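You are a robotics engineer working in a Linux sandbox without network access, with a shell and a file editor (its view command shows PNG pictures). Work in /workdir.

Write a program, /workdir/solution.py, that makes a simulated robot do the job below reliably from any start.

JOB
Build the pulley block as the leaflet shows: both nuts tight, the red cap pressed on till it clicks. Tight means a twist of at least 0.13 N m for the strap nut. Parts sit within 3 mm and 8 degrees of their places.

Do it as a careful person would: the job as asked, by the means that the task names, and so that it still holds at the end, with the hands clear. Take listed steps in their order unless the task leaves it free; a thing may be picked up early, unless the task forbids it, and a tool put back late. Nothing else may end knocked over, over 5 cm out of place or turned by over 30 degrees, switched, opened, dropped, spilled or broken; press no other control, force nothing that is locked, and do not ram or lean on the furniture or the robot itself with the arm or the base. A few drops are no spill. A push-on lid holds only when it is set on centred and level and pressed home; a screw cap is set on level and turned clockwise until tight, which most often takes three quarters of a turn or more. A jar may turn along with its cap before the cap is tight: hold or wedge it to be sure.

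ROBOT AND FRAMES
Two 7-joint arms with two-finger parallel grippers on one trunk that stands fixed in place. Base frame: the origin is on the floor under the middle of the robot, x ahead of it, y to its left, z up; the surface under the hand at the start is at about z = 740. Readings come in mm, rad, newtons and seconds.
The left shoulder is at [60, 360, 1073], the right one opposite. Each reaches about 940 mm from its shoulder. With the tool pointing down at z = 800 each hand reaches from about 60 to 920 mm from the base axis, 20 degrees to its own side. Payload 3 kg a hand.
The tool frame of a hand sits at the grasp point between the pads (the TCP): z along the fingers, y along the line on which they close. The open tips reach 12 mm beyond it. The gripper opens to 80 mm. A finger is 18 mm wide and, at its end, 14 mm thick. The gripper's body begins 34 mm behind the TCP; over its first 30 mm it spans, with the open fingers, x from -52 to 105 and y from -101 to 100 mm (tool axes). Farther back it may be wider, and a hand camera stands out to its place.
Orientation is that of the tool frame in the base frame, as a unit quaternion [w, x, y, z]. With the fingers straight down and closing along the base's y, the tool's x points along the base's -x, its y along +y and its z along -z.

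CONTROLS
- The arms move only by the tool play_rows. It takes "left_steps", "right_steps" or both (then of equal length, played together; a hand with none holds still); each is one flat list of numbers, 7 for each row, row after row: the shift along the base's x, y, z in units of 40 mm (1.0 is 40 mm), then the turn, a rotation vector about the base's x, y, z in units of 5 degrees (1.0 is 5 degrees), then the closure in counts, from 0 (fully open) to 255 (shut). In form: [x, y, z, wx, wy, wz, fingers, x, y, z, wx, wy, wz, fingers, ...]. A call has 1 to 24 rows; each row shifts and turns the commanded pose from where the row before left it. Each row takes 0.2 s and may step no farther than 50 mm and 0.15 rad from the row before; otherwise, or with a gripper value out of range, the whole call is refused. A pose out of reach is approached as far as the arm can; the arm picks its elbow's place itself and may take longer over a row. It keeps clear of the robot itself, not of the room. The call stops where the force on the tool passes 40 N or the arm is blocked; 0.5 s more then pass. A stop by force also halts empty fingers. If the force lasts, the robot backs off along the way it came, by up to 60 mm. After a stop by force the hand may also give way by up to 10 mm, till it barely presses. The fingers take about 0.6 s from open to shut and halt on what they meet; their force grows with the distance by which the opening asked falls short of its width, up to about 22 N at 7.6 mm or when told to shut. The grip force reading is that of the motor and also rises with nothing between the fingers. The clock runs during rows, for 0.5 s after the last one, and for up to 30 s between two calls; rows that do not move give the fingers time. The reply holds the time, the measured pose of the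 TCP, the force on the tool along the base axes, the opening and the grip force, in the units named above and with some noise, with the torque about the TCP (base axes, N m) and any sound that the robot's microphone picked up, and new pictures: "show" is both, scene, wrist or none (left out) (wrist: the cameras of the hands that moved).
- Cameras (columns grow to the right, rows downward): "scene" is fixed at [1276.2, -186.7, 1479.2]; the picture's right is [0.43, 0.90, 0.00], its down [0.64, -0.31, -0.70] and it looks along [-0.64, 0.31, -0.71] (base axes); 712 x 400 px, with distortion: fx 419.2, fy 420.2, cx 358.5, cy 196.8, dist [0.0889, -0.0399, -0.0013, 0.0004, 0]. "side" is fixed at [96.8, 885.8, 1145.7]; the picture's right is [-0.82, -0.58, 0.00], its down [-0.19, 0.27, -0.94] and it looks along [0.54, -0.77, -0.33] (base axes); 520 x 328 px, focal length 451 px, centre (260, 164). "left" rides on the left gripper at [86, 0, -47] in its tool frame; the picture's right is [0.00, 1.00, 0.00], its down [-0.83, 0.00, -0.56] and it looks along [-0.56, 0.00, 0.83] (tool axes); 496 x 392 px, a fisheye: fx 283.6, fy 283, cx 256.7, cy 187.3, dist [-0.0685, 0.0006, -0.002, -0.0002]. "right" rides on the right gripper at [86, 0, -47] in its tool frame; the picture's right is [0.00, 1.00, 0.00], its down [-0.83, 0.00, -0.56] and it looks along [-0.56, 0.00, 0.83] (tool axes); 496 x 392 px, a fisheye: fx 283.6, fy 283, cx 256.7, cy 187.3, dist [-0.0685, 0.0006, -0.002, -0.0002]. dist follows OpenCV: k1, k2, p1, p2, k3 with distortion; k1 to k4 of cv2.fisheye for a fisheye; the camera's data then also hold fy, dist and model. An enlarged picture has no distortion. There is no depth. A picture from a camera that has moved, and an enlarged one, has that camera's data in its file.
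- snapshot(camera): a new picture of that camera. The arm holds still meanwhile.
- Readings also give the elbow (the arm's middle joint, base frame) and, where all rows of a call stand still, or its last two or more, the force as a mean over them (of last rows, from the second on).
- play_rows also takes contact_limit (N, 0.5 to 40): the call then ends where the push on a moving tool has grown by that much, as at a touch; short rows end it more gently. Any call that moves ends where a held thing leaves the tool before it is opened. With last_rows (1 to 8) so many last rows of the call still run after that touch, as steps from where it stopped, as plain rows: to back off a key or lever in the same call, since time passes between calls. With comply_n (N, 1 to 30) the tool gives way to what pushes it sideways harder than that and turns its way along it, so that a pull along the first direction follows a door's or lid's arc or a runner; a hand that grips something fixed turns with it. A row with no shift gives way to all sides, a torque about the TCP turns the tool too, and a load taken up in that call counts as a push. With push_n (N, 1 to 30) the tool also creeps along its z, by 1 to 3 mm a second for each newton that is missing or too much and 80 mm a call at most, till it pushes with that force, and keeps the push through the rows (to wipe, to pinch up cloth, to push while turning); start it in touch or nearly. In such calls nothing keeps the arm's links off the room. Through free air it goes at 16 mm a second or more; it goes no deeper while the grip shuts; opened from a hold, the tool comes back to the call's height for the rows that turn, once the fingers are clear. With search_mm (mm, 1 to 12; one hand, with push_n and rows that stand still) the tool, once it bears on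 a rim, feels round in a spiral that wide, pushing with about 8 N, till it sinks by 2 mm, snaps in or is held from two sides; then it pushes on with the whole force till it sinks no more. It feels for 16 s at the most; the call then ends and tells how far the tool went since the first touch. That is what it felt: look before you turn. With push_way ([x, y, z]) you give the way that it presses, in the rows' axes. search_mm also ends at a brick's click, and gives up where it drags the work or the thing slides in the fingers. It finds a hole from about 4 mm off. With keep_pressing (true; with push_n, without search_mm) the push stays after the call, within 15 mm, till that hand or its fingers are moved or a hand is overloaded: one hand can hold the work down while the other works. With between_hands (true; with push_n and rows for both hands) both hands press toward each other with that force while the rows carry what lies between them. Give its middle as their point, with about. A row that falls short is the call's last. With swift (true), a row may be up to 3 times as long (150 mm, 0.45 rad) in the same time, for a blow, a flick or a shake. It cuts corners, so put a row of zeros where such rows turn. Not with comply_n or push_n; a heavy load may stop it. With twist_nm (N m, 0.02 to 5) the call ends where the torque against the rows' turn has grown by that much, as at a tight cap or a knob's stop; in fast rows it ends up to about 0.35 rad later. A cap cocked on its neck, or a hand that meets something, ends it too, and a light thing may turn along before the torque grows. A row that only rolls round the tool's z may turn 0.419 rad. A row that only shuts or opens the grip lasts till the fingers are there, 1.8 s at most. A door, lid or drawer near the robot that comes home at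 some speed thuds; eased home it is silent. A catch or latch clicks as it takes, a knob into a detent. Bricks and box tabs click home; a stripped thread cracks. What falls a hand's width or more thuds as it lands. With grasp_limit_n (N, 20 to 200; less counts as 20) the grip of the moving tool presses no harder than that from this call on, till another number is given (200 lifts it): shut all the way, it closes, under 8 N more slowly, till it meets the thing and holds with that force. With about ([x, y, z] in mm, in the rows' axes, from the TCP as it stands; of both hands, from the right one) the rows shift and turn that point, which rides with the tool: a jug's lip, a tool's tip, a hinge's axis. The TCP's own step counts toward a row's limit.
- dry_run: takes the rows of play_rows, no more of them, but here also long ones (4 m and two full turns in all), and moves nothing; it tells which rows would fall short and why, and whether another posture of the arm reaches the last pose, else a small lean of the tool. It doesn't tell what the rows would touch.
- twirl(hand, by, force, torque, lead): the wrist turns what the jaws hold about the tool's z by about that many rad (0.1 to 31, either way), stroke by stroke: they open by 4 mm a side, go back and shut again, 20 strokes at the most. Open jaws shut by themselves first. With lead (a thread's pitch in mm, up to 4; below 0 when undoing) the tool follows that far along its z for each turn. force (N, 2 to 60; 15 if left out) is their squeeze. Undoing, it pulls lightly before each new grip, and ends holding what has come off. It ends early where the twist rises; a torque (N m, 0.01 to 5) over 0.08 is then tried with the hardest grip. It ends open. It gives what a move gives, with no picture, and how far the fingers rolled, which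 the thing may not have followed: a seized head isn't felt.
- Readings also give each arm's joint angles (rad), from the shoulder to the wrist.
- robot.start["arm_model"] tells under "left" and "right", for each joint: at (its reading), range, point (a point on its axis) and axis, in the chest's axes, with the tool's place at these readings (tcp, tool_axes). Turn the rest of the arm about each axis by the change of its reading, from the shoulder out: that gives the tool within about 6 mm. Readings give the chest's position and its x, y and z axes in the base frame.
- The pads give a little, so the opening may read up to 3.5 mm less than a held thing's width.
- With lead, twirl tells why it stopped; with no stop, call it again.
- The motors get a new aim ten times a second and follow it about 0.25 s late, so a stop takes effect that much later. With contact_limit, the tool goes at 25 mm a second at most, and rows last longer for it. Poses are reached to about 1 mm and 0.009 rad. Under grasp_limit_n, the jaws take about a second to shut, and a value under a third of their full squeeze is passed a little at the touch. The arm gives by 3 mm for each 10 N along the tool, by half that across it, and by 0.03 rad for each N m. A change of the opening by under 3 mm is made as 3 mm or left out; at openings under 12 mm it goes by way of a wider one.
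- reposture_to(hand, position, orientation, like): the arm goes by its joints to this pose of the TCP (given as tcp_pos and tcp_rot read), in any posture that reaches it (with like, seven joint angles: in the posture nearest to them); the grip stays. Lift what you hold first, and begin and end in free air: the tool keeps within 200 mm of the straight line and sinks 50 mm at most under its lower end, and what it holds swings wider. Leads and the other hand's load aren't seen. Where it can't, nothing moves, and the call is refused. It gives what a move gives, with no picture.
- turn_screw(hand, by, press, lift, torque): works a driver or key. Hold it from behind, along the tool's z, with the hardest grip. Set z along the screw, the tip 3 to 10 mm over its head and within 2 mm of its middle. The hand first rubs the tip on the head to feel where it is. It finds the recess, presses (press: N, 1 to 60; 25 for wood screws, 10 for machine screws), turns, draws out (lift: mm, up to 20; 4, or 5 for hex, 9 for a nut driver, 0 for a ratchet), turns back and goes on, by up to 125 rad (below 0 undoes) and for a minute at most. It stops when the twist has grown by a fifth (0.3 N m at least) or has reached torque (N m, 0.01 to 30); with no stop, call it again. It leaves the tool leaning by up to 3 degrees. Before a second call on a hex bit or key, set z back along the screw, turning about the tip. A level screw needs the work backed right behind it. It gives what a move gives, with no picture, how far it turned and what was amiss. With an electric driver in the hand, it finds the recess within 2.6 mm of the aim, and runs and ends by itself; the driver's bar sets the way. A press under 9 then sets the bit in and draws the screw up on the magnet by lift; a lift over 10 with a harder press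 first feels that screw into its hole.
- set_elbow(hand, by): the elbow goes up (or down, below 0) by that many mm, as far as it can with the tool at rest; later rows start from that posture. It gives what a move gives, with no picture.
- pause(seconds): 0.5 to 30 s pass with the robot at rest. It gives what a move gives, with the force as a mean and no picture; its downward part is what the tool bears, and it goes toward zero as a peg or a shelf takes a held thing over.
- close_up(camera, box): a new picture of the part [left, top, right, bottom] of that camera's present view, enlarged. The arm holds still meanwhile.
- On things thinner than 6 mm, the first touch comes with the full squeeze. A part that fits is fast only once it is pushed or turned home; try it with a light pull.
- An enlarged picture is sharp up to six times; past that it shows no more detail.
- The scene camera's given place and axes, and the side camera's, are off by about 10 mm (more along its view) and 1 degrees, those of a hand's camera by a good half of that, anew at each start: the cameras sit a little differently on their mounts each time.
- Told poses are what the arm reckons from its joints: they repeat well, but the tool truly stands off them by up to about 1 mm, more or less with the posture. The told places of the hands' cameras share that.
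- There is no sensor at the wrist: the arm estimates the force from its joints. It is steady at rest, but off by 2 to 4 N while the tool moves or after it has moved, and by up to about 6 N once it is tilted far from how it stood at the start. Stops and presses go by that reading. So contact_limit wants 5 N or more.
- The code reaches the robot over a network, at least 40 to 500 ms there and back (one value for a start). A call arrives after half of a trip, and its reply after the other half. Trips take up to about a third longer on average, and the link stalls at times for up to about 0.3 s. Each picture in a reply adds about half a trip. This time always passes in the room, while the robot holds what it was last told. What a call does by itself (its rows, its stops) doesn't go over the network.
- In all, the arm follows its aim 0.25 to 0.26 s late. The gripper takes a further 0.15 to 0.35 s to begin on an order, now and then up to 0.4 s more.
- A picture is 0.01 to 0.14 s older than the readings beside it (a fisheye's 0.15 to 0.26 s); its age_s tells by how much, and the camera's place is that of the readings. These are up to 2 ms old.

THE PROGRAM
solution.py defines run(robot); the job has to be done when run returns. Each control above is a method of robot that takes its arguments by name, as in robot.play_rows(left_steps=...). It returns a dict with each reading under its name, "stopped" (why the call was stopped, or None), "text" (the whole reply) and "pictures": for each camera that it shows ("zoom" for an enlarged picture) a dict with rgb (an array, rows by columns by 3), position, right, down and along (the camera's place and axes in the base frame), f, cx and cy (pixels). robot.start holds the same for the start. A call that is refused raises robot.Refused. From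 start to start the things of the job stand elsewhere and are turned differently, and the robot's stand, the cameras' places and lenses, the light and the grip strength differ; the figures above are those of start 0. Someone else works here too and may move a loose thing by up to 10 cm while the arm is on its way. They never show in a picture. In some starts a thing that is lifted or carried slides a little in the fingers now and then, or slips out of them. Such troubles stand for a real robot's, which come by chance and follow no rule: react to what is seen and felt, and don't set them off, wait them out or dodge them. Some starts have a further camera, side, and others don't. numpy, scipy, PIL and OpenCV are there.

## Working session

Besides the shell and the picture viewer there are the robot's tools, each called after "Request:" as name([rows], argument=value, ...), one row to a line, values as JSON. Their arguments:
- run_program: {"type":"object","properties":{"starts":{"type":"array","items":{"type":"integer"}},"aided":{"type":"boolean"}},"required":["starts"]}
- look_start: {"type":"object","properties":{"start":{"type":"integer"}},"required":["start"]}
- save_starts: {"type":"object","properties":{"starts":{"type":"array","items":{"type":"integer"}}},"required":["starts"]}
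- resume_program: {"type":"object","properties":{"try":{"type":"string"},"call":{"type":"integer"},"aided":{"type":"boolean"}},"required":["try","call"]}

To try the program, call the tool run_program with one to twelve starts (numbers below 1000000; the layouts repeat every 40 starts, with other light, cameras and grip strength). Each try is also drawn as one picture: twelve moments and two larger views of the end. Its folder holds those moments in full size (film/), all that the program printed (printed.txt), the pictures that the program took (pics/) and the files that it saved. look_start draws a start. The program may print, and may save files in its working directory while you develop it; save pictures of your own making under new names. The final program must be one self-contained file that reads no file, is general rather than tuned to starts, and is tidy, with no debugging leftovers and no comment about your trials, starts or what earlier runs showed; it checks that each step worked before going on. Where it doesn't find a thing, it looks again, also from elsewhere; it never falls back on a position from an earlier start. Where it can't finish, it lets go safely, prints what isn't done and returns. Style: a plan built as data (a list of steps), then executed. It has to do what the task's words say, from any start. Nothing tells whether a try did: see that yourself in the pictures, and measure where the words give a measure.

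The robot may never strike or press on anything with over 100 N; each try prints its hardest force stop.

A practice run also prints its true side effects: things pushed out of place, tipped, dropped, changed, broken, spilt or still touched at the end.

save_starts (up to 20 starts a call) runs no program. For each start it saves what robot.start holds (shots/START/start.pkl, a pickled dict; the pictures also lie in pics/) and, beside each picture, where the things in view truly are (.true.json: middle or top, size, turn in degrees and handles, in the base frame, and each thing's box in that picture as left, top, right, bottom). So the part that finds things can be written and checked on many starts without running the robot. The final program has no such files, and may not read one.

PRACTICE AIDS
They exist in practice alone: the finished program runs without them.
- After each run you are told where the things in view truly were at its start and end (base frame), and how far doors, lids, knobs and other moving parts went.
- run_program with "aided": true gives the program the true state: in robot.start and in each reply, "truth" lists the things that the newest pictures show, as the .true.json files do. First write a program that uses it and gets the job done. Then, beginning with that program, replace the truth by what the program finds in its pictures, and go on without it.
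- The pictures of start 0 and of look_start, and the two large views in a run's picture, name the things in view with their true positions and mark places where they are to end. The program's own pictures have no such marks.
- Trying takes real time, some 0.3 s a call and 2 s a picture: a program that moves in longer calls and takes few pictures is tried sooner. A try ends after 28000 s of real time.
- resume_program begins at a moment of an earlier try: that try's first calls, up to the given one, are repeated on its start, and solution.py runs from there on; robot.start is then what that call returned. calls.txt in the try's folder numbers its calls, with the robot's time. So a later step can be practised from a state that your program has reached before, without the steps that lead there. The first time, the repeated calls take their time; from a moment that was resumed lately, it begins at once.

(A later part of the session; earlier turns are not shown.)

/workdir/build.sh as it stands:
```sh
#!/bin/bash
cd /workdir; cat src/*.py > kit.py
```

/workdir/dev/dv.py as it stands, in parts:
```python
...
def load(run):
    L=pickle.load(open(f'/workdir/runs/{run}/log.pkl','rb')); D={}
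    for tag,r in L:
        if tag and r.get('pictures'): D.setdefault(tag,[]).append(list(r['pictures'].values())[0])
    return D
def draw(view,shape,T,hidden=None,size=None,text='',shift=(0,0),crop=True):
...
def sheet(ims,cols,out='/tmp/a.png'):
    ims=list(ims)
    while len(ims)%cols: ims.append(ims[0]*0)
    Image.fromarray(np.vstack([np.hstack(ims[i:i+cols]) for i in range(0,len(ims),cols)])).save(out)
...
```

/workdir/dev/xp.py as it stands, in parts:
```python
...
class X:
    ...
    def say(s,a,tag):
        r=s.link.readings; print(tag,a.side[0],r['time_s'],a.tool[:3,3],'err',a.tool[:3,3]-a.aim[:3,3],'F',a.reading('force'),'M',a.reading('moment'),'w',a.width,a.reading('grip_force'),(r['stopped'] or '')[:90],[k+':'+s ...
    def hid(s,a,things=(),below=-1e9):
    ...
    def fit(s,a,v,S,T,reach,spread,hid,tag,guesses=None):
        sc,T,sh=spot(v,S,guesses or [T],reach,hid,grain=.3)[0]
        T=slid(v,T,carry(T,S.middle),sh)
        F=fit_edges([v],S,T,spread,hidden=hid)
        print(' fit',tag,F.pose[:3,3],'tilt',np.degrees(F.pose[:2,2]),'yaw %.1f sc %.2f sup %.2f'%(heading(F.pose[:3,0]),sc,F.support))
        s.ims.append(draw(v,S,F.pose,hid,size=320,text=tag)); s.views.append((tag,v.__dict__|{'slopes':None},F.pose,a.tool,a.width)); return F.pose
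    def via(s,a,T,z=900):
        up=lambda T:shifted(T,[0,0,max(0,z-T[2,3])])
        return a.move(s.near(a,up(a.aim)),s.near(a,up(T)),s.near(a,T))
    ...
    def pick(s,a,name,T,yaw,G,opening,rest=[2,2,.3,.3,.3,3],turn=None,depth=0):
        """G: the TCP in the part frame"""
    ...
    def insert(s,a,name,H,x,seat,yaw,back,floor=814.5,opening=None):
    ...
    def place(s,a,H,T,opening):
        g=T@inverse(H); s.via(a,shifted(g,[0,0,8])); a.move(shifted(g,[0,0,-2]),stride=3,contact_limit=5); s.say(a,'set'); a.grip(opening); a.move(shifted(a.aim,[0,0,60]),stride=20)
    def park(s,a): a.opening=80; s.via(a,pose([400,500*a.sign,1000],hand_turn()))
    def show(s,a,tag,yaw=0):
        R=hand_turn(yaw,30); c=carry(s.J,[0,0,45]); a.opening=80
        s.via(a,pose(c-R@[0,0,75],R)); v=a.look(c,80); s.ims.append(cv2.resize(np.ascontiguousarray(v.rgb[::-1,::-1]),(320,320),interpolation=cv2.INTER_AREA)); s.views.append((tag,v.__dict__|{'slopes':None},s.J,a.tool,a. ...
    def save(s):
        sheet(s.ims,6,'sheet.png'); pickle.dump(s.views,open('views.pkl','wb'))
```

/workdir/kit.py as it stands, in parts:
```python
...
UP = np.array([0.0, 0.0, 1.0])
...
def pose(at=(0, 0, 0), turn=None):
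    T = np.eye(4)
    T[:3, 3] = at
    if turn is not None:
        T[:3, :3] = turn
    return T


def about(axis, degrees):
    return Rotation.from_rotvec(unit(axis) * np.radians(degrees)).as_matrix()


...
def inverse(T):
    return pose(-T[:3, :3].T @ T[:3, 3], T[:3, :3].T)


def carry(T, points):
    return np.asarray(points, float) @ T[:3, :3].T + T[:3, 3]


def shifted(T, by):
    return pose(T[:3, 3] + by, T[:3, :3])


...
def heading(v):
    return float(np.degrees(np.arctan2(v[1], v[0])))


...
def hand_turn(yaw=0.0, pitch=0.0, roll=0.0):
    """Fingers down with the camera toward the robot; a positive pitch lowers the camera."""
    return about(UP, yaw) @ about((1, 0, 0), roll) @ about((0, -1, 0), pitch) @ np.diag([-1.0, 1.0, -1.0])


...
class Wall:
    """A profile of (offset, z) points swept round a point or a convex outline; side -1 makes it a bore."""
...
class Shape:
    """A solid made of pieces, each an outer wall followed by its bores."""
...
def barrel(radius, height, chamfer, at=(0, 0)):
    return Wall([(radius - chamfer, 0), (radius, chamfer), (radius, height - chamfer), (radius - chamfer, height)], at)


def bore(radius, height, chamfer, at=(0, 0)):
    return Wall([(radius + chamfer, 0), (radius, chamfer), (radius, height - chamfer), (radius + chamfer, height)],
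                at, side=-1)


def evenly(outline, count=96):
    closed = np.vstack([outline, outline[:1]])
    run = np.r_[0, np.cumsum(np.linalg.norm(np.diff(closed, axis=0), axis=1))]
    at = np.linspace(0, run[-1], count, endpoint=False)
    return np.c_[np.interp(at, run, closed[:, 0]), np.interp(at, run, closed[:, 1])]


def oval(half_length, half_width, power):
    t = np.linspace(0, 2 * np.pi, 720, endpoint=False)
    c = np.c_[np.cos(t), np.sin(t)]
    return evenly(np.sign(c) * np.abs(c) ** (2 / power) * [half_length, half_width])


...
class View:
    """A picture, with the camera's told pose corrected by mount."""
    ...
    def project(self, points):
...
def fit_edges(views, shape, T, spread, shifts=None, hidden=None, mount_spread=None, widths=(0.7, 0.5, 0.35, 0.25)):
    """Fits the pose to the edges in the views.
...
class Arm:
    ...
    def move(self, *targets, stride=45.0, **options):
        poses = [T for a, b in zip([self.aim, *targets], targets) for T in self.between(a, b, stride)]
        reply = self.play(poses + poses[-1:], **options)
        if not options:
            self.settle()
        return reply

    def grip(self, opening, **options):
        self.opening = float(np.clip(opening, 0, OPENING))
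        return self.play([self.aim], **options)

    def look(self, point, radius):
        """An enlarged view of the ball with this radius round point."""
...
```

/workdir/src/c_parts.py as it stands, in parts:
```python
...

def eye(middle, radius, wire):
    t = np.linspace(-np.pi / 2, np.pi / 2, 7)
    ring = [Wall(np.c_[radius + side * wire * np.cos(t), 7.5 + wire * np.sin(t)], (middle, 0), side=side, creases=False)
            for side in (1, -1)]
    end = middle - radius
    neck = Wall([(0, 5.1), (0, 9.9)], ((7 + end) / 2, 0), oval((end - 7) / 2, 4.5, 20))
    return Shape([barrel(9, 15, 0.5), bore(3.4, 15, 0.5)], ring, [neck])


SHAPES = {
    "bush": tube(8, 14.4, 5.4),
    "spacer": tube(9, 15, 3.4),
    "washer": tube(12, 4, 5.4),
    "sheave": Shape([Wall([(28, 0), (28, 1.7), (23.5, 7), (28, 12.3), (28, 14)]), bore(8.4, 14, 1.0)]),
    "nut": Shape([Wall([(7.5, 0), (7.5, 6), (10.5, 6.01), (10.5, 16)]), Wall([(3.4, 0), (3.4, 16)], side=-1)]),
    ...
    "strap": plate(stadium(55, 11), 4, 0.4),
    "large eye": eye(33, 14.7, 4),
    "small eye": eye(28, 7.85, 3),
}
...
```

View /workdir/runs/013_start0/sheet.png

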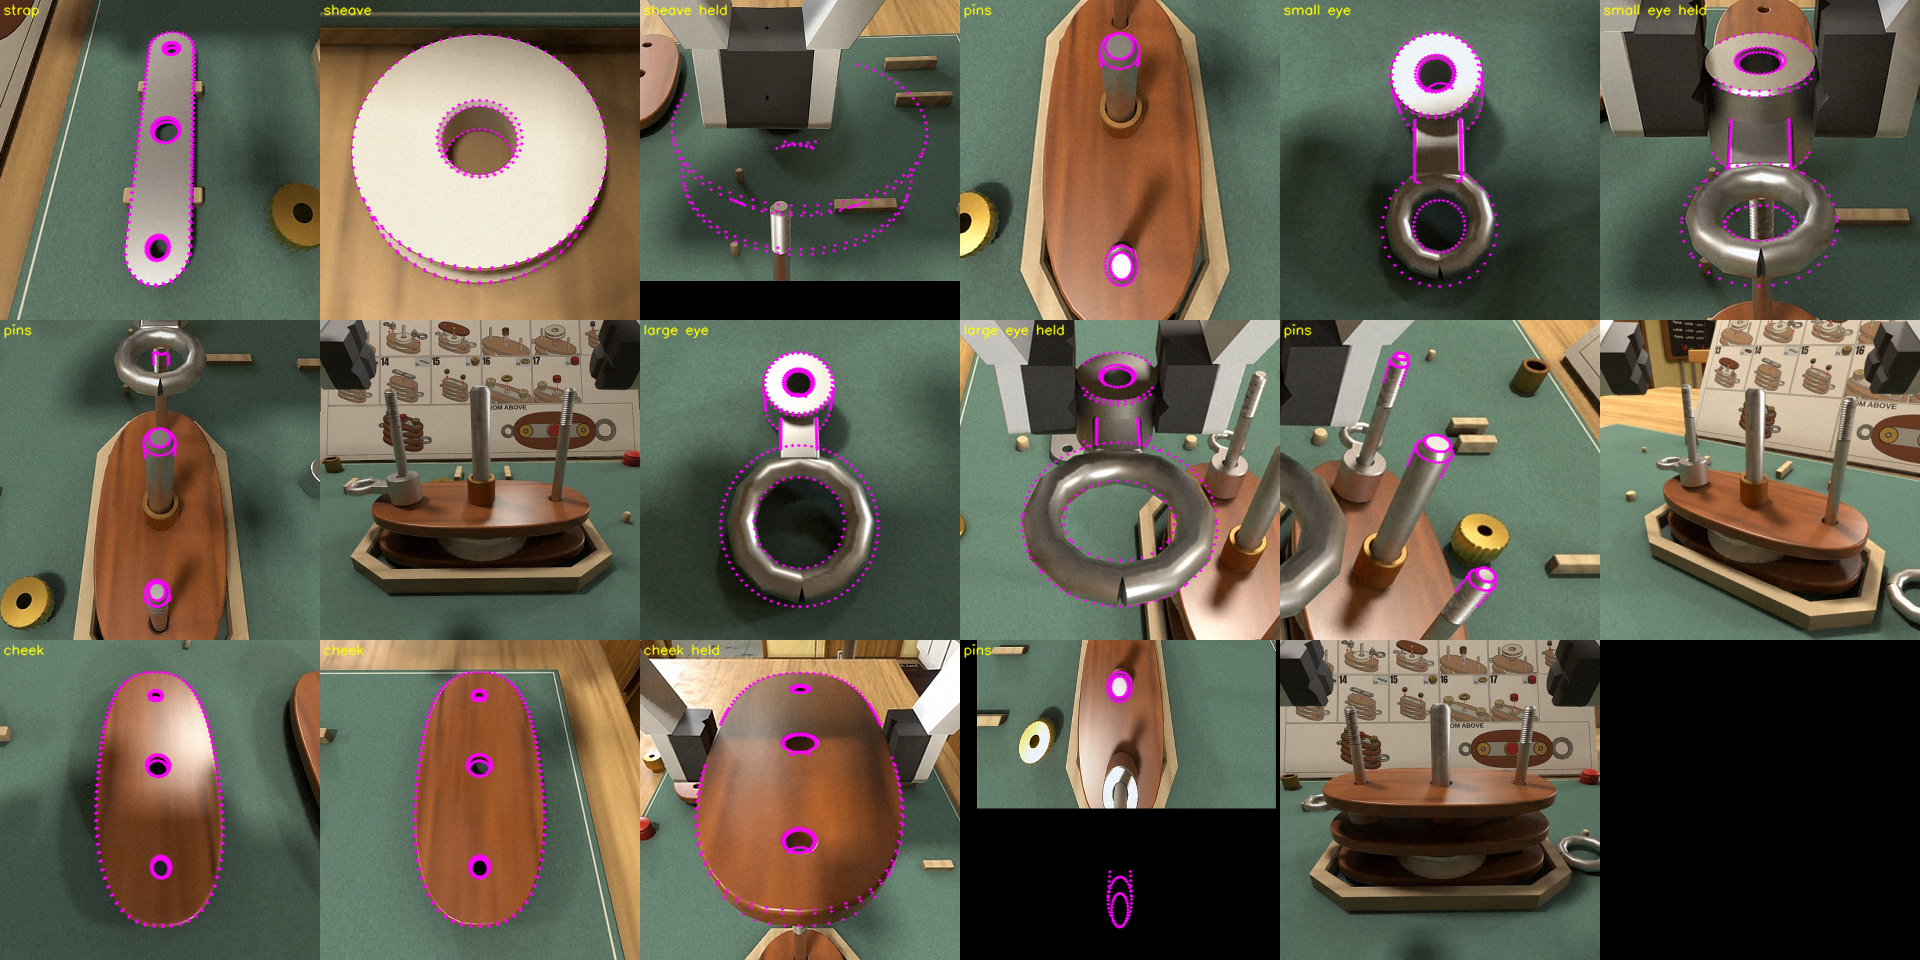

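```bash
cd /workdir && cat >> dev/dv.py <<'E'
def loadviews(run):
    out=[]
    for tag,d,T,tool,w in pickle.load(open(f'/workdir/runs/{run}/views.pkl','rb')):
        v=View.__new__(View); v.__dict__=d; out.append((tag,v,T,tool,w))
    return out
def ortho(v,c,r,n=480,ax=((-1,0,0),(0,-1,0)),grid=2,label=2):
    t=(np.arange(n)-n/2+.5)*2*r/n
    P=np.array(c,float)+t[:,None,None]*np.array(ax[0])+t[None,:,None]*np.array(ax[1])
    uv=v.project(P).astype(np.float32); im=cv2.remap(v.rgb,uv,None,cv2.INTER_CUBIC)
    im=(255*(im/255.)**0.7).astype(np.uint8); ov=im.copy()
    for g in np.arange(-(r//grid)*grid,r,grid):
        x=int(round(g/(2*r)*n+n/2-.5)); cv2.line(ov,(x,0),(x,n),(0,255,255),1); cv2.line(ov,(0,x),(n,x),(0,255,255),1)
        if round(g/grid)%label==0: cv2.putText(im,'%g'%g,(x+1,10),0,.35,(255,255,255)); cv2.putText(im,'%g'%g,(1,x-1),0,.35,(255,255,255))
    return cv2.addWeighted(im,.8,ov,.2,0)
E
./py - <<'E'
from dv import *
V=loadviews('013_start0'); ims=[]
boss=Shape([barrel(9,15,.5),bore(3.4,15,.5)])
for tag,v,T,tool,w in V:
    if tag in('small eye','large eye'):
        T0=pose(T[:3,3],about(UP,186 if 'small' in tag else 192)@about((0,1,0),11 if 'small' in tag else 6))
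        F=fit_edges([v],boss,T0,[2,2,.5,.3,.3,.1]); T=F.pose; print(tag,T[:3,3],F.support)
        ims.append(ortho(v,carry(T,[28,0,7.5]),26,800,(T[:3,0],T[:3,1])))
sheet(ims,2)
E
```

```text
small eye [638.44 131.38 750.02] 0.6413581277888132
large eye [623.55  68.71 749.16] 0.6781259285038203
```

View /tmp/a.png

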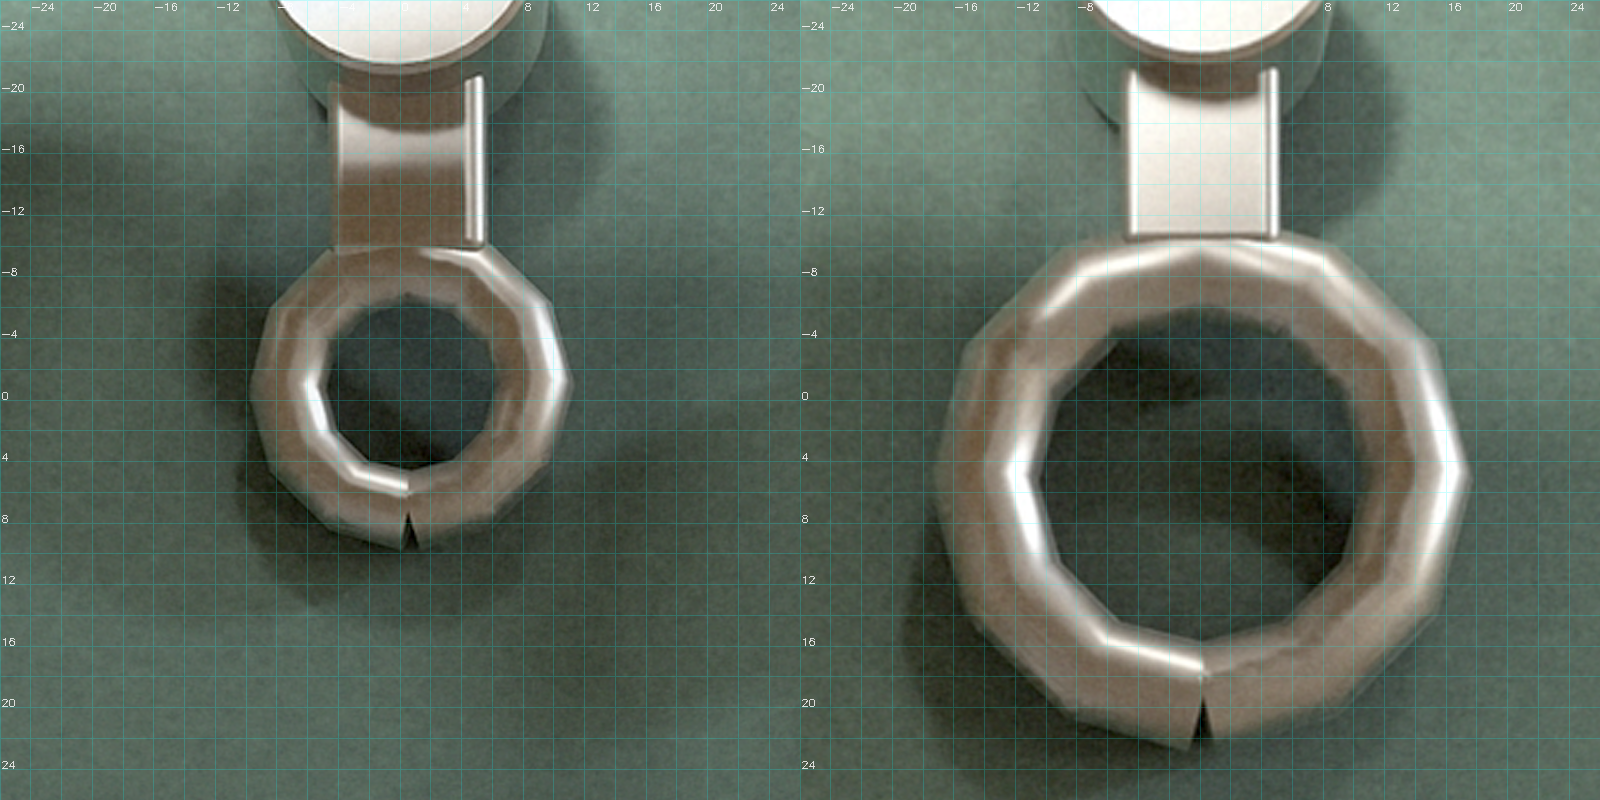

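```bash
cd /workdir && ./py - <<'E'
s=open('src/c_parts.py').read()
a=s.index('def eye('); b=s.index('SHAPES =')
s=s[:a]+'''def eye(middle, radius, wire):
    t, corners = np.linspace(-np.pi / 2, np.pi / 2, 9), np.radians(np.arange(0, 360, 30))
    loop = evenly(radius * np.c_[np.cos(corners), np.sin(corners)], 72)
    ring = [Wall(np.c_[side * wire * np.cos(t), 7.5 + wire * np.sin(t)], (middle, 0), loop, side, creases=False)
            for side in (1, -1)]
    neck = Wall([(0, 5.2), (0, 9.8)], (12.5, 0), evenly(oval(5.5, 4.9, 20), 40))
    return Shape([barrel(9, 15, 0.5), bore(3.4, 15, 0.5)], ring, [neck])


'''+s[b:]
s=s.replace('eye(33, 14.7, 4)','eye(33, 14, 3.5)').replace('eye(28, 7.85, 3)','eye(27, 8, 2.5)')
open('src/c_parts.py','w').write(s)
E
./build.sh; ./py - <<'E'
from dv import *
import xp
V=loadviews('013_start0'); ims=[]
class A: pass
for tag,v,T,tool,w in V:
    if 'eye' in tag:
        a=A(); a.tool=tool; a.width=w; hid=xp.X.hid(None,a); S=SHAPES[tag[:9]]
        if 'held' in tag: T0=T0=tool@H
        else: T0=pose(T[:3,3],about(UP,186 if 'small' in tag else 192)@about((0,1,0),11 if 'small' in tag else 6))
        F=fit_edges([v],S,T0,[2,2,1,2,2,2],hidden=hid,widths=(1.5,1,1,.7,.5,.35,.25)); T=F.pose; print(tag,T[:3,3],np.degrees(T[:2,2]),F.support, (inverse(tool)@T)[:3,3])
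        H=inverse(pose([0,0,18],hand_turn(180)))
        ims.append(draw(v,S,T,hid,size=480))
sheet(ims,4)
E
cat > solution.py <<'E'
import sys; sys.path[:0]=['/workdir','/workdir/dev']
from xp import *
def run(robot):
    x=X(robot); L,R=x.L,x.R
    try:
        H=x.pick(L,'strap',pose((825,100,757),about(UP,90)),-90,[38,0,2],40,turn=hand_turn(90,-35),depth=8.5)
        x.place(L,H,pose((735,362,755),about(UP,90)),34)
        H=x.pick(L,'nut',pose((772,133,749)),12,[0,0,19],36)
        x.place(L,H,pose((690,255,749)),34)
        S=SHAPES['spacer']; c=np.array([698,475,749.]); L.opening=80; x.via(L,pose(c+[30,0,80],hand_turn()),880)
        G=[pose(c,about(UP,a)@about((0,1,0),90))@pose(-S.middle) for a in range(0,180,10)]
        T=x.fit(L,L.look(c,22),S,None,5,[2,2,.3,3,3,3],x.hid(L),'lying',G); ax=T[:3,2]*np.sign(T[0,2]); c=carry(T,S.middle); print(ax)
        g=pose(c+[0,0,7.5]+2*ax,about(UP,heading(ax))@hand_turn(0,-38)); L.opening=34; L.move(shifted(g,[0,0,40])); L.move(g,stride=20); L.grip(0); x.say(L,'lying')
        H=inverse(L.tool)@T; x.place(L,H,pose((660,345,749+14),hand_turn(0,27))@H,30)
        H=x.pick(L,'sheave',pose((749,485,740)),-90,[0,0,14],76)
        x.insert(L,'sheave',H,0,32.5,-90,[0,-45,25],opening=70)
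        T=pose((638,131,750),about(UP,186)@about((0,1,0),11))
        H=x.pick(L,'small eye',T,6,[3,0,10],40,rest=[2,2,1,2,2,4],turn=hand_turn(-174,-42),depth=7)
        x.insert(L,'small eye',H,44,32.5,90,[30,0,25],floor=0,opening=30)
        x.show(L,'a'); x.park(L)
        H=x.pick(R,'large eye',pose((623,68,749.5),about(UP,192)@about((0,1,0),6)),12,[0,0,18],40,rest=[2,2,1,2,2,4])
        x.insert(R,'large eye',H,-44,32.5,-90,[-60,20,25],opening=30)
        x.show(R,'b',30)
        H=x.pick(R,'cheek',pose((715,-168,757),about(UP,90)),90,[0,0,8],78,turn=hand_turn(90,10))
        x.place(R,H,pose((610,-168,757),about(UP,90)),76); x.park(R)
        H=x.pick(L,'cheek',pose((610,-168,757),about(UP,90)),-90,[0,0,8],78)
        x.insert(L,'cheek',H,0,47.5,90,[0,-60,25],opening=72)
        x.show(L,'c')
    finally: x.save()
E
```

```text
small eye [638.07 130.45 750.58] [-11.02   2.82] 0.6317524030503832 [10.65 -0.64 84.08]
small eye held [715.23  73.35 868.3 ] [0.85 0.07] 0.7137220954480369 [-0.6   0.13 17.6 ]
large eye [623.17  68.55 750.02] [-6.65 -1.02] 0.634421320772903 [ 7.23  0.88 84.49]
large eye held [655.19  74.85 870.12] [ 0.1  -0.52] 0.6045956220760701 [ 0.05  0.26 16.68]
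```

View /tmp/a.png

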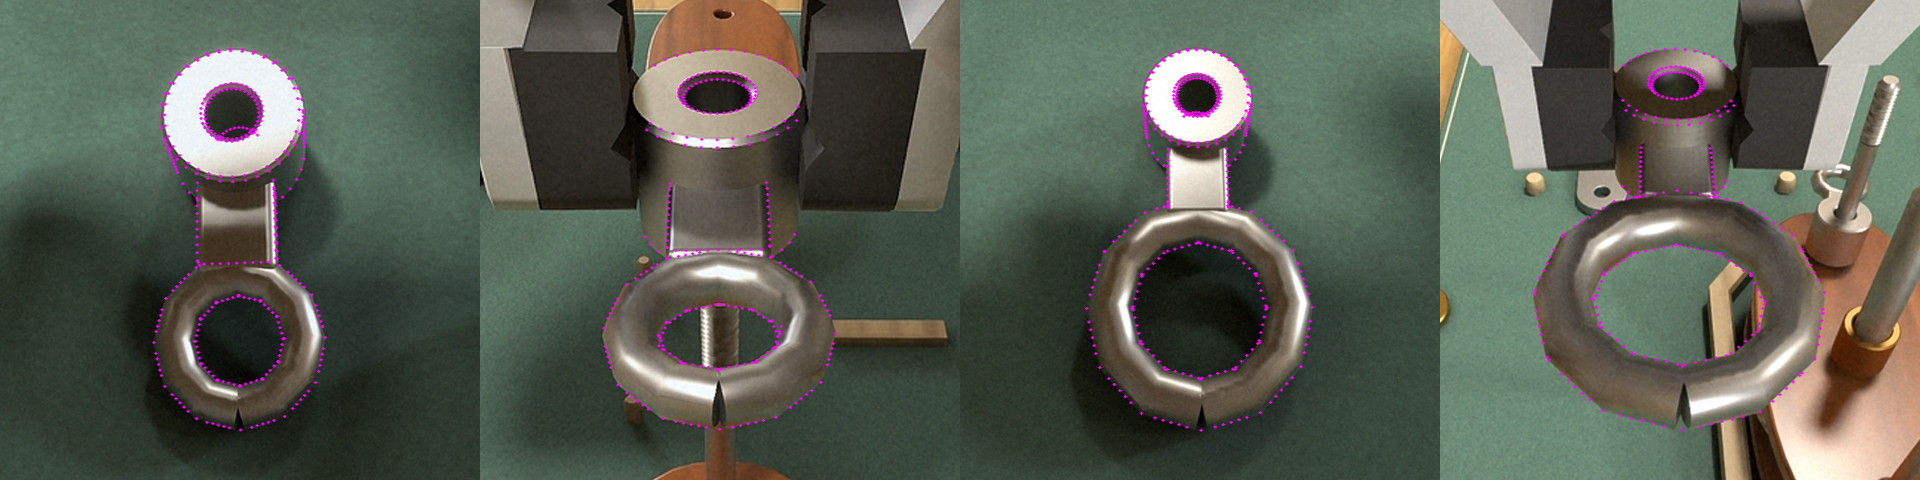

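Request:
resume_program(try="runs/011_start0", call=79)

```text
start 0: the program ran to its end; ended at 357 s after 100 calls; force stops 0; side effects: none; picture: runs/014_start0/film.png
truly, at the start (base frame, mm): bronze bush middle [556.0, 257.0, 756.0], turned 112.0 degrees; white sheave middle [597.0, 464.0, 753.0], turned -74.0 degrees; black spacer middle [617.0, 342.0, 756.0], turned -172.0 degrees; black spacer middle [611.0, 391.0, 756.0], turned 176.0 degrees; teak cheek middle [610.0, -168.0, 760.0], turned -90.0 degrees; bronze bush middle [850.0, 266.0, 756.0], turned 56.0 degrees; white sheave middle [749.0, 485.0, 747.0], turned -83.0 degrees; small becket eye middle [622.0, 129.0, 755.0], turned -174.0 degrees; large head eye middle [602.0, 64.0, 755.0], turned -168.0 degrees; teak cheek middle [715.0, -168.0, 760.0], turned -90.0 degrees; bronze bush middle [626.0, 260.0, 756.0], turned -99.0 degrees; white sheave middle [735.0, 376.0, 756.0], turned -105.0 degrees; black spacer middle [698.0, 475.0, 748.0], turned -3.0 degrees; black spacer middle [775.0, 303.0, 756.0], turned 47.0 degrees; teak cheek middle [820.0, -168.0, 760.0], turned -90.0 degrees; steel strap middle [825.0, 100.0, 759.0], turned -90.0 degrees
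truly, at the end (base frame, mm): bronze bush middle [715.0, 100.0, 789.0], turned 112.0 degrees; white sheave middle [597.0, 464.0, 753.0], turned -74.0 degrees; black spacer middle [715.0, 143.0, 767.0], turned -155.0 degrees; black spacer middle [611.0, 391.0, 756.0], turned 176.0 degrees; teak cheek middle [715.0, 100.0, 778.0], turned -90.0 degrees; bronze bush middle [850.0, 266.0, 756.0], turned 56.0 degrees; white sheave middle [715.0, 100.0, 789.0], turned -80.0 degrees; small becket eye middle [714.0, 159.0, 789.0], turned 90.0 degrees; large head eye middle [714.0, 34.0, 788.0], turned -92.0 degrees; teak cheek middle [715.0, 99.0, 801.0], turned -90.0 degrees; white sheave middle [714.0, 99.0, 767.0], turned -108.0 degrees; black spacer middle [702.0, 469.0, 748.0], turned -1.0 degrees; black spacer middle [715.0, 56.0, 767.0], turned 48.0 degrees; teak cheek middle [820.0, -168.0, 760.0], turned -90.0 degrees; steel strap middle [735.0, 363.0, 751.0], turned -90.0 degrees; axle washer middle [567.0, 144.0, 751.0], turned 169.0 degrees
4  68.83 749.76] tilt [-6.36 -1.21] yaw -168.0 sc 0.69 sup 0.67
at r 285.7 [621.5  68.5 767.5] err [ 0.21  0.03 -0.08] F [-1.2  1.3  0.6] M [-0.14 -0.26 -0.09] w 40.0 0.0  []
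shut r 288.1 [621.6  68.4 767.6] err [ 0.31 -0.07  0.02] F [-1.1  1.2  0.8] M [-0.14 -0.27 -0.09] w 17.3 22.1  []
 fit large eye held [657.09  74.91 868.59] tilt [-0.17 -0.34] yaw -90.8 sc 0.60 sup 0.62
 in hand moved [ 0.35 -0.4   0.  ] [ 0.05 -0.05  0.52]
 fit pins [714.7  100.03 749.22] tilt [-0. -0.] yaw 89.9 sc 0.49 sup 0.59
over r 296.0 [714.9  56.2 866.6] err [ 0.3  -0.37  0.28] F [1.2 1.4 0.9] M [-0.14  0.    0.04] w 17.3 22.3  []
down r 299.6 [714.7  56.1 813.7] err [ 0.31 -0.72 -0.8 ] F [-0.7  1.9  1.5] M [-0.03 -0.2   0.14] w 17.3 21.9  []
 bottom at 46.572488855154916 seat 32.5
open r 300.9 [714.7  56.3 814.1] err [ 0.31 -0.52 -0.4 ] F [-1.   1.5  1.7] M [-0.19 -0.33  0.12] w 30.4 0.1  []
up r 302.7 [714.4  56.1 879.6] err [ 0.   -0.43 -0.24] F [-0.2  1.2  1.8] M [-0.07  0.01  0.01] w 30.4 0.1  []
 fit cheek [ 714.86 -166.96  756.68] tilt [0.54 0.22] yaw 90.3 sc 0.53 sup 0.76
at r 313.7 [ 714.2 -166.5  764.9] err [-0.44  0.26  0.13] F [0.3 1.5 1.4] M [-0.2  -0.09  0.03] w 79.9 0.1  []
shut r 316.6 [ 714.8 -167.1  764.6] err [ 0.16 -0.34 -0.17] F [0.3 1.1 1.3] M [-0.32 -0.06  0.02] w 58.3 22.3  []
set r 321.7 [ 610.1 -167.9  764.5] err [0. 0. 0.] F [0.2 1.3 3.9] M [-0.18  0.26  0.05] w 58.3 22.0 stopped in row 5 (right hand): the force on the tool changed by as much as was asked; the  []
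 fit cheek [ 610.46 -169.18  756.35] tilt [ 0.16 -0.14] yaw 90.0 sc 0.55 sup 0.80
at l 336.3 [ 610.6 -169.8  764.9] err [ 0.07 -0.36  0.33] F [ 0.7 -0.1  2. ] M [ 0.   -0.05  0.1 ] w 80.1 0.1  []
shut l 339.4 [ 610.5 -169.8  764.8] err [-0.03 -0.36  0.23] F [ 1.1 -0.7  1.3] M [0.05 0.1  0.15] w 58.1 21.9  []
 fit cheek held [715.37  39.92 870.13] tilt [0.18 0.  ] yaw 90.0 sc 0.59 sup 0.69
 in hand moved [-0.3   0.21 -0.58] [ 0.02 -0.15  0.03]
 fit pins [715.48  99.35 748.74] tilt [0.01 0.03] yaw 90.3 sc 0.44 sup 0.65
over l 346.2 [716.1  98.7 855.9] err [ 0.48 -0.23  0.17] F [-0.3 -1.4  0.8] M [ 0.2  -0.14  0.15] w 58.1 21.8  []
down l 349.4 [715.9  98.6 815. ] err [ 0.61 -0.46  0.5 ] F [ 0.4 -2.1  1.6] M [0.34 0.06 0.2 ] w 58.1 21.8  []
 bottom at 58.39112751265111 seat 47.5
open l 350.8 [715.9  98.6 815. ] err [ 0.61 -0.46  0.5 ] F [ 0.4 -2.1  1.9] M [0.37 0.07 0.22] w 72.2 0.1  []
up l 352.6 [716.   98.6 881.1] err [ 0.42 -0.28  0.66] F [-1.  -3.   1.5] M [0.44 0.   0.09] w 72.2 0.1  []
```

```bash
cd /workdir && head -34 runs/014_start0/printed.txt | cut -c1-180; tail -1 runs/014_start0/calls.txt
```

```text
 fit strap [825.48  99.56 756.82] tilt [-0.13 -0.06] yaw 90.1 sc 0.63 sup 0.83
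at l 155.8 [825.8 143.  766.5] err [0.22 0.34 0.41] F [-1.6  0.5  1.5] M [ 0.1  -0.19  0.22] w 40.0 0.1  []
shut l 158.2 [825.6 143.  766.3] err [0.02 0.34 0.21] F [-1.1  0.5  1.6] M [-0.05 -0.06  0.09] w 21.8 21.9  []
set l 163.5 [735.3 405.5 763.8] err [0. 0. 0.] F [-1.5 -0.3  0.8] M [0.05 0.02 0.23] w 21.8 21.9 stopped in row 5 (left hand): the force on the tool changed by as much as was asked
 fit nut [777.5  134.16 748.44] tilt [ 0.19 -0.03] yaw -1.3 sc 0.61 sup 0.52
at l 172.8 [778.  133.9 767.9] err [ 0.26 -0.15  0.27] F [ 1.3 -1.   1.7] M [0.08 0.12 0.11] w 36.4 0.1  []
shut l 175.1 [777.9 133.9 767.8] err [ 0.16 -0.15  0.17] F [ 1.2 -1.2  1.6] M [0.12 0.1  0.15] w 21.1 21.9  []
set l 180.0 [690.3 255.1 767.6] err [0. 0. 0.] F [ 2.3 -1.3 -0.1] M [0.17 0.25 0.14] w 21.1 22.2 stopped in row 5 (left hand): the force on the tool changed by as much as was asked
 fit lying [697.96 467.36 748.81] tilt [ 2.55 57.24] yaw -13.0 sc 0.65 sup 0.69
[ 0.04  1.   -0.  ]
lying l 192.5 [702.1 477.7 768.5] err [ 0.8 -0.1  0.8] F [ 0.7 -1.  23.4] M [-0.22 -0.27  0.25] w 10.2 22.0  []
set l 206.6 [663.4 353.  764.5] err [0. 0. 0.] F [1.9 0.  1.1] M [ 0.22  0.09 -0.13] w 0.0 17.3 stopped in row 3 (left hand): the force on the tool changed by as much as was asked;
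 fit sheave [742.08 486.1  739.8 ] tilt [ 0.03 -0.07] yaw -0.1 sc 0.53 sup 0.84
at l 216.6 [742.2 485.5 754.1] err [ 0.06 -0.35  0.18] F [-0.2 -3.  -0.2] M [ 0.28 -0.1   0.03] w 76.0 0.1  []
shut l 219.9 [741.5 485.5 753.1] err [-0.64 -0.35 -0.82] F [-0.2 -1.5  1.4] M [ 0.19 -0.03  0.11] w 54.7 22.1  []
 fit sheave held [713.7   55.62 868.45] tilt [0.26 0.1 ] yaw -0.2 sc 0.65 sup 0.71
 in hand moved [ 1.04 -0.33  0.15] [-0.02 -0.08  0.25]
 fit pins [715.64  99.52 748.5 ] tilt [-0.02 -0.05] yaw 89.6 sc 0.38 sup 0.66
over l 227.2 [715.2  97.8 860.3] err [-0.09  0.01 -0.38] F [-0.5 -2.   1.3] M [ 0.06 -0.19  0.16] w 54.7 21.8  []
down l 230.6 [715.1  97.9 814.7] err [-0.26  0.07  0.2 ] F [ 0.1 -0.5  1.6] M [-0.03  0.02  0.15] w 54.7 21.3  []
 bottom at 52.75823843992907 seat 32.5
open l 232.0 [715.1  97.9 814.8] err [-0.26  0.07  0.3 ] F [ 0.1 -0.5  2. ] M [-0.04  0.03  0.12] w 69.9 0.0  []
up l 233.8 [714.9  97.4 880.6] err [-0.28 -0.26  0.36] F [ 2.2 -1.4  0.8] M [ 0.17  0.23 -0.01] w 69.9 0.1  []
 fit small eye [638.16 130.34 750.57] tilt [-11.03   3.05] yaw -173.4 sc 0.64 sup 0.65
at l 247.6 [628.1 129.8 765. ] err [-0.33 -0.15 -0.01] F [ 1.9 -3.6 -0.8] M [0.34 0.05 0.18] w 39.8 0.0  []
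shut l 249.9 [628.1 129.8 764.9] err [-0.33 -0.15 -0.11] F [ 2.  -3.7 -0.8] M [0.34 0.07 0.19] w 17.3 21.9  []
 fit small eye held [743.97 145.28 868.27] tilt [-4.67 -0.12] yaw 89.5 sc 0.59 sup 0.67
 in hand moved [-0.92 -0.58 -0.77] [ 3.71 -0.07  2.6 ]
 fit pins [716.17  99.89 748.96] tilt [-0.01  0.12] yaw 89.8 sc 0.53 sup 0.65
over l 262.9 [715.1 151.3 863.5] err [-0.75  0.69 -0.07] F [-0.2  0.2 -0.3] M [0.   0.07 0.08] w 17.2 22.2  []
down l 267.3 [715.6 150.4 797.2] err [0. 0. 0.] F [-0.5  2.3  0.9] M [-0.16 -0.04  0.02] w 17.2 21.8 stopped in row 18 (left hand): the force on the tool changed by as much as was 
 bottom at 32.48594545740468 seat 32.5
open l 268.5 [715.6 150.3 797.2] err [ 0.  -0.1  0. ] F [-0.5  2.1  0.8] M [-0.16 -0.03  0.04] w 30.3 0.1  []
up l 270.4 [715.4 150.8 880.3] err [-0.12  0.24  0.18] F [-0.7  0.7  2.1] M [0.19 0.06 0.14] w 30.3 0.1  []
179 356.8 s close_up
```

View /workdir/runs/014_start0/sheet.png

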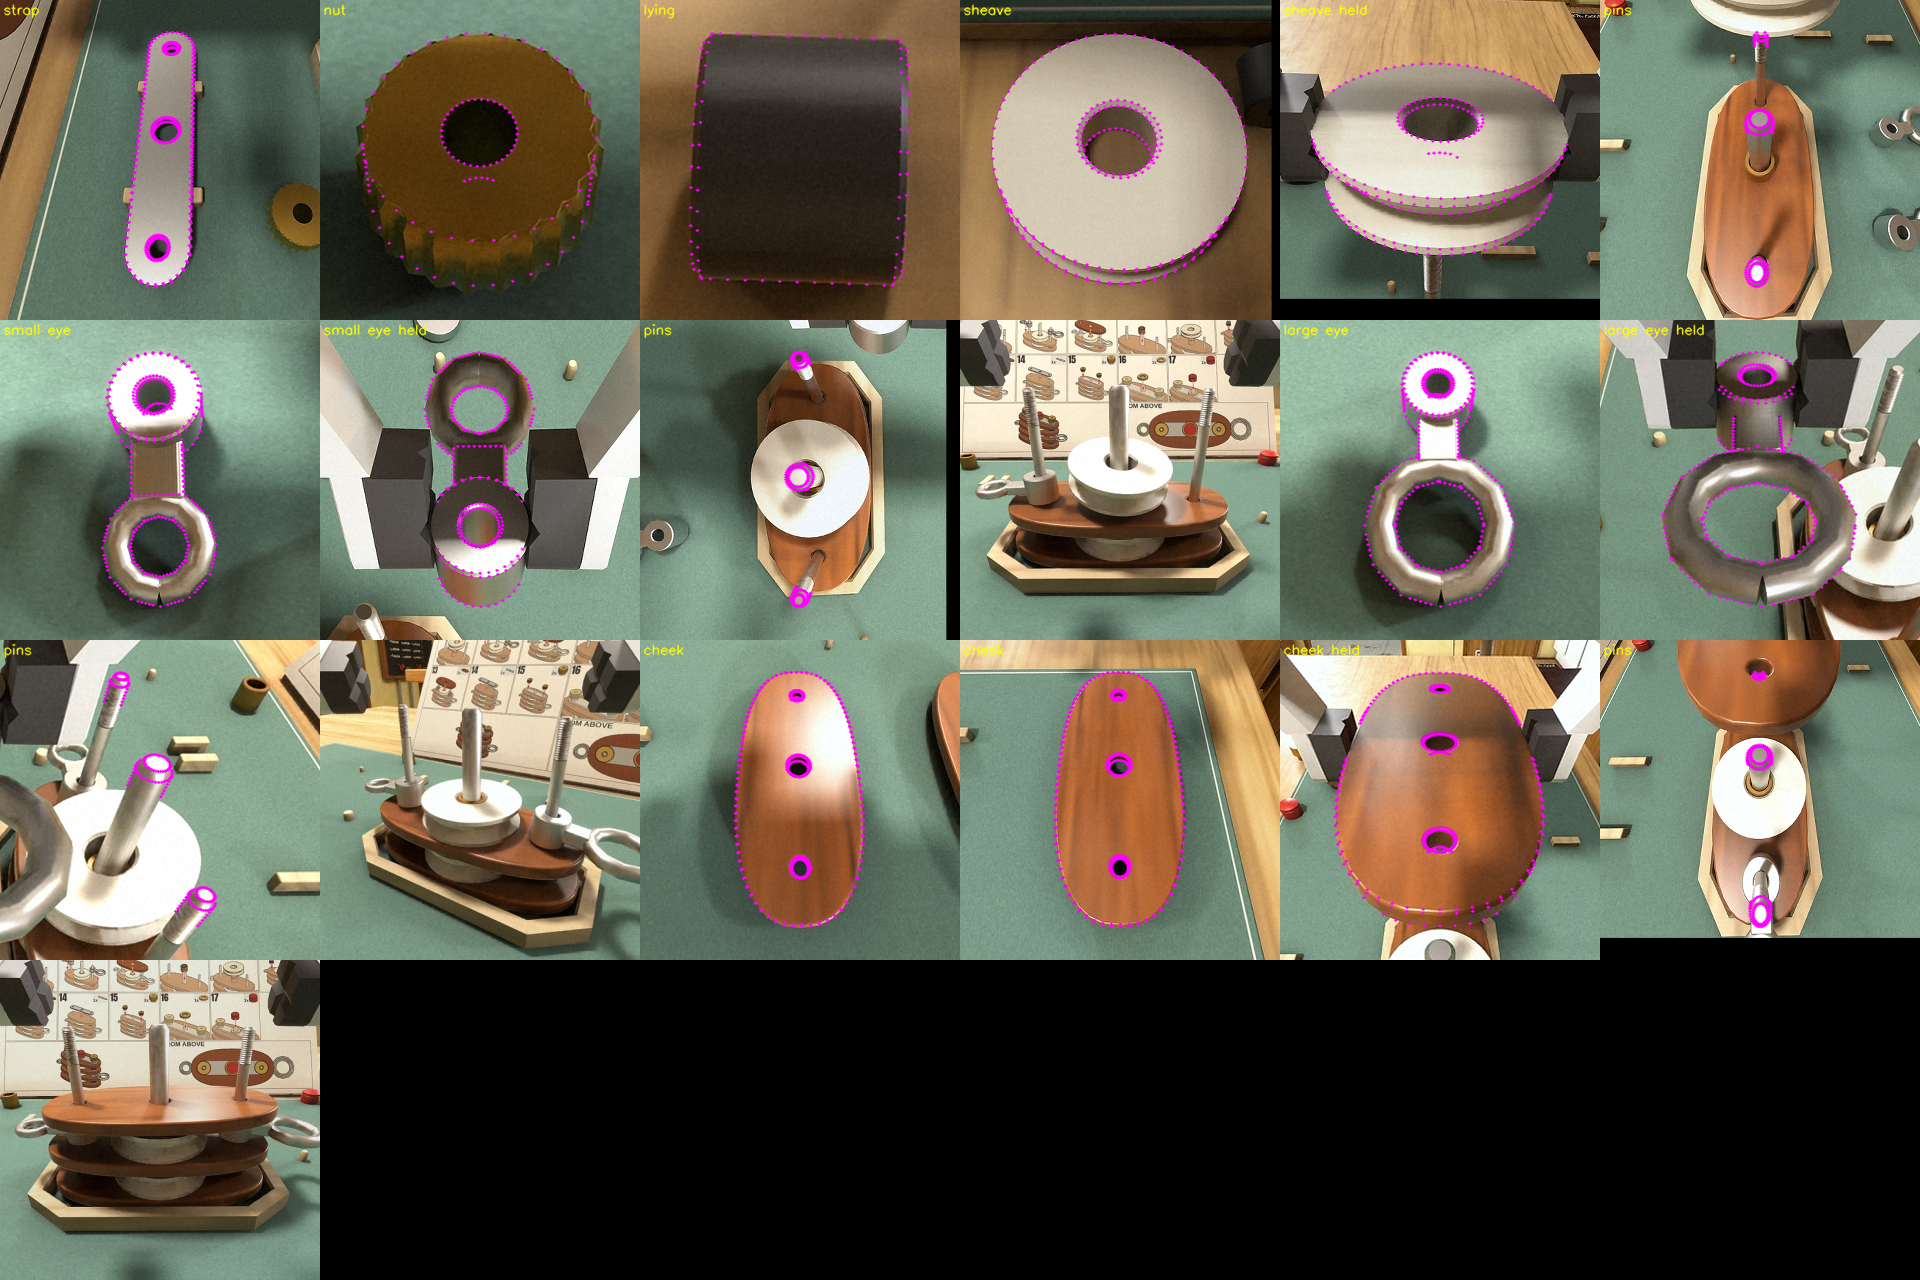

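```bash
cd /workdir && cat > solution.py <<'E'
import sys; sys.path[:0]=['/workdir','/workdir/dev']
from xp import *
def run(robot):
    x=X(robot); L,R=x.L,x.R
    try:
        H=x.pick(L,'bush',pose((850,266,749)),0,[0,0,18],40,turn=hand_turn(0,10))
        x.insert(L,'bush',H,0,54.5,0,[25,0,20],opening=30)
        S=SHAPES['sheave']
        H=x.pick(L,'sheave',pose((597,464,753),about((1,0,0),-13))@pose(-S.middle),-90,[0,0,16],72,rest=[2,2,2,4,4,1])
        x.insert(L,'sheave',H,0,54.5,-90,[0,-45,25],opening=70)
        H=x.pick(L,'spacer',pose((611,391,749)),0,[0,0,18],40)
        x.insert(L,'spacer',H,44,54.5,0,[25,0,20],opening=24)
        S=SHAPES['spacer']; c=np.array([702,469,749.]); L.opening=80; x.via(L,pose(c+[30,0,80],hand_turn()),880)
        G=[pose(c,about(UP,a)@about((0,1,0),90))@pose(-S.middle) for a in range(0,180,10)]
        T=x.fit(L,L.look(c,22),S,None,5,[2,2,.3,3,3,3],x.hid(L),'lying',G); ax=T[:3,2]*np.sign(T[1,2]); c=carry(T,S.middle); print(ax)
        g=pose(c+[0,0,7.5]+4*ax,about(UP,heading(ax))@hand_turn(0,-42)); L.opening=34; L.move(shifted(g,[0,0,50])); L.move(g,stride=20); L.grip(0); x.say(L,'lying')
        H=inverse(L.tool)@T; x.place(L,H,pose((660,345,749+15),hand_turn(0,27))@H,30)
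        H=x.pick(L,'spacer',pose((664,345,749)),0,[0,0,18],40)
        x.insert(L,'spacer',H,-44,54.5,0,[25,0,20],opening=24)
        x.show(L,'a'); x.park(L)
        H=x.pick(R,'cheek',pose((820,-168,757),about(UP,90)),90,[0,0,8],78,turn=hand_turn(90,10))
        x.place(R,H,pose((610,-168,757),about(UP,90)),76)
        H=x.pick(R,'cap',pose((860,-71.4,749)),15,[0,0,8],34,turn=hand_turn(15,22),depth=9)
        x.place(R,H,pose((690,-90,749)),32); x.park(R)
        H=x.pick(L,'cheek',pose((610,-168,757),about(UP,90)),-90,[0,0,8],78)
        x.insert(L,'cheek',H,0,69.5,90,[0,-60,25],opening=72)
        H=x.pick(L,'strap',pose((735,363,749),about(UP,90)),-90,[0,0,13],40)
        x.insert(L,'strap',H,0,76.5,90,[0,-60,25],opening=32)
        x.show(L,'c')
        H=x.pick(L,'nut',pose((690,255,749)),0,[0,0,19],36)
        x.insert(L,'nut',H,44,80.5,0,[25,0,20])
        x.ims.append(cv2.resize(L.look(L.tool[:3,3]-[0,0,15],30).rgb[::-1,::-1].copy(),(320,320)))
    finally: x.save()
E
```

```text
(no output)
```

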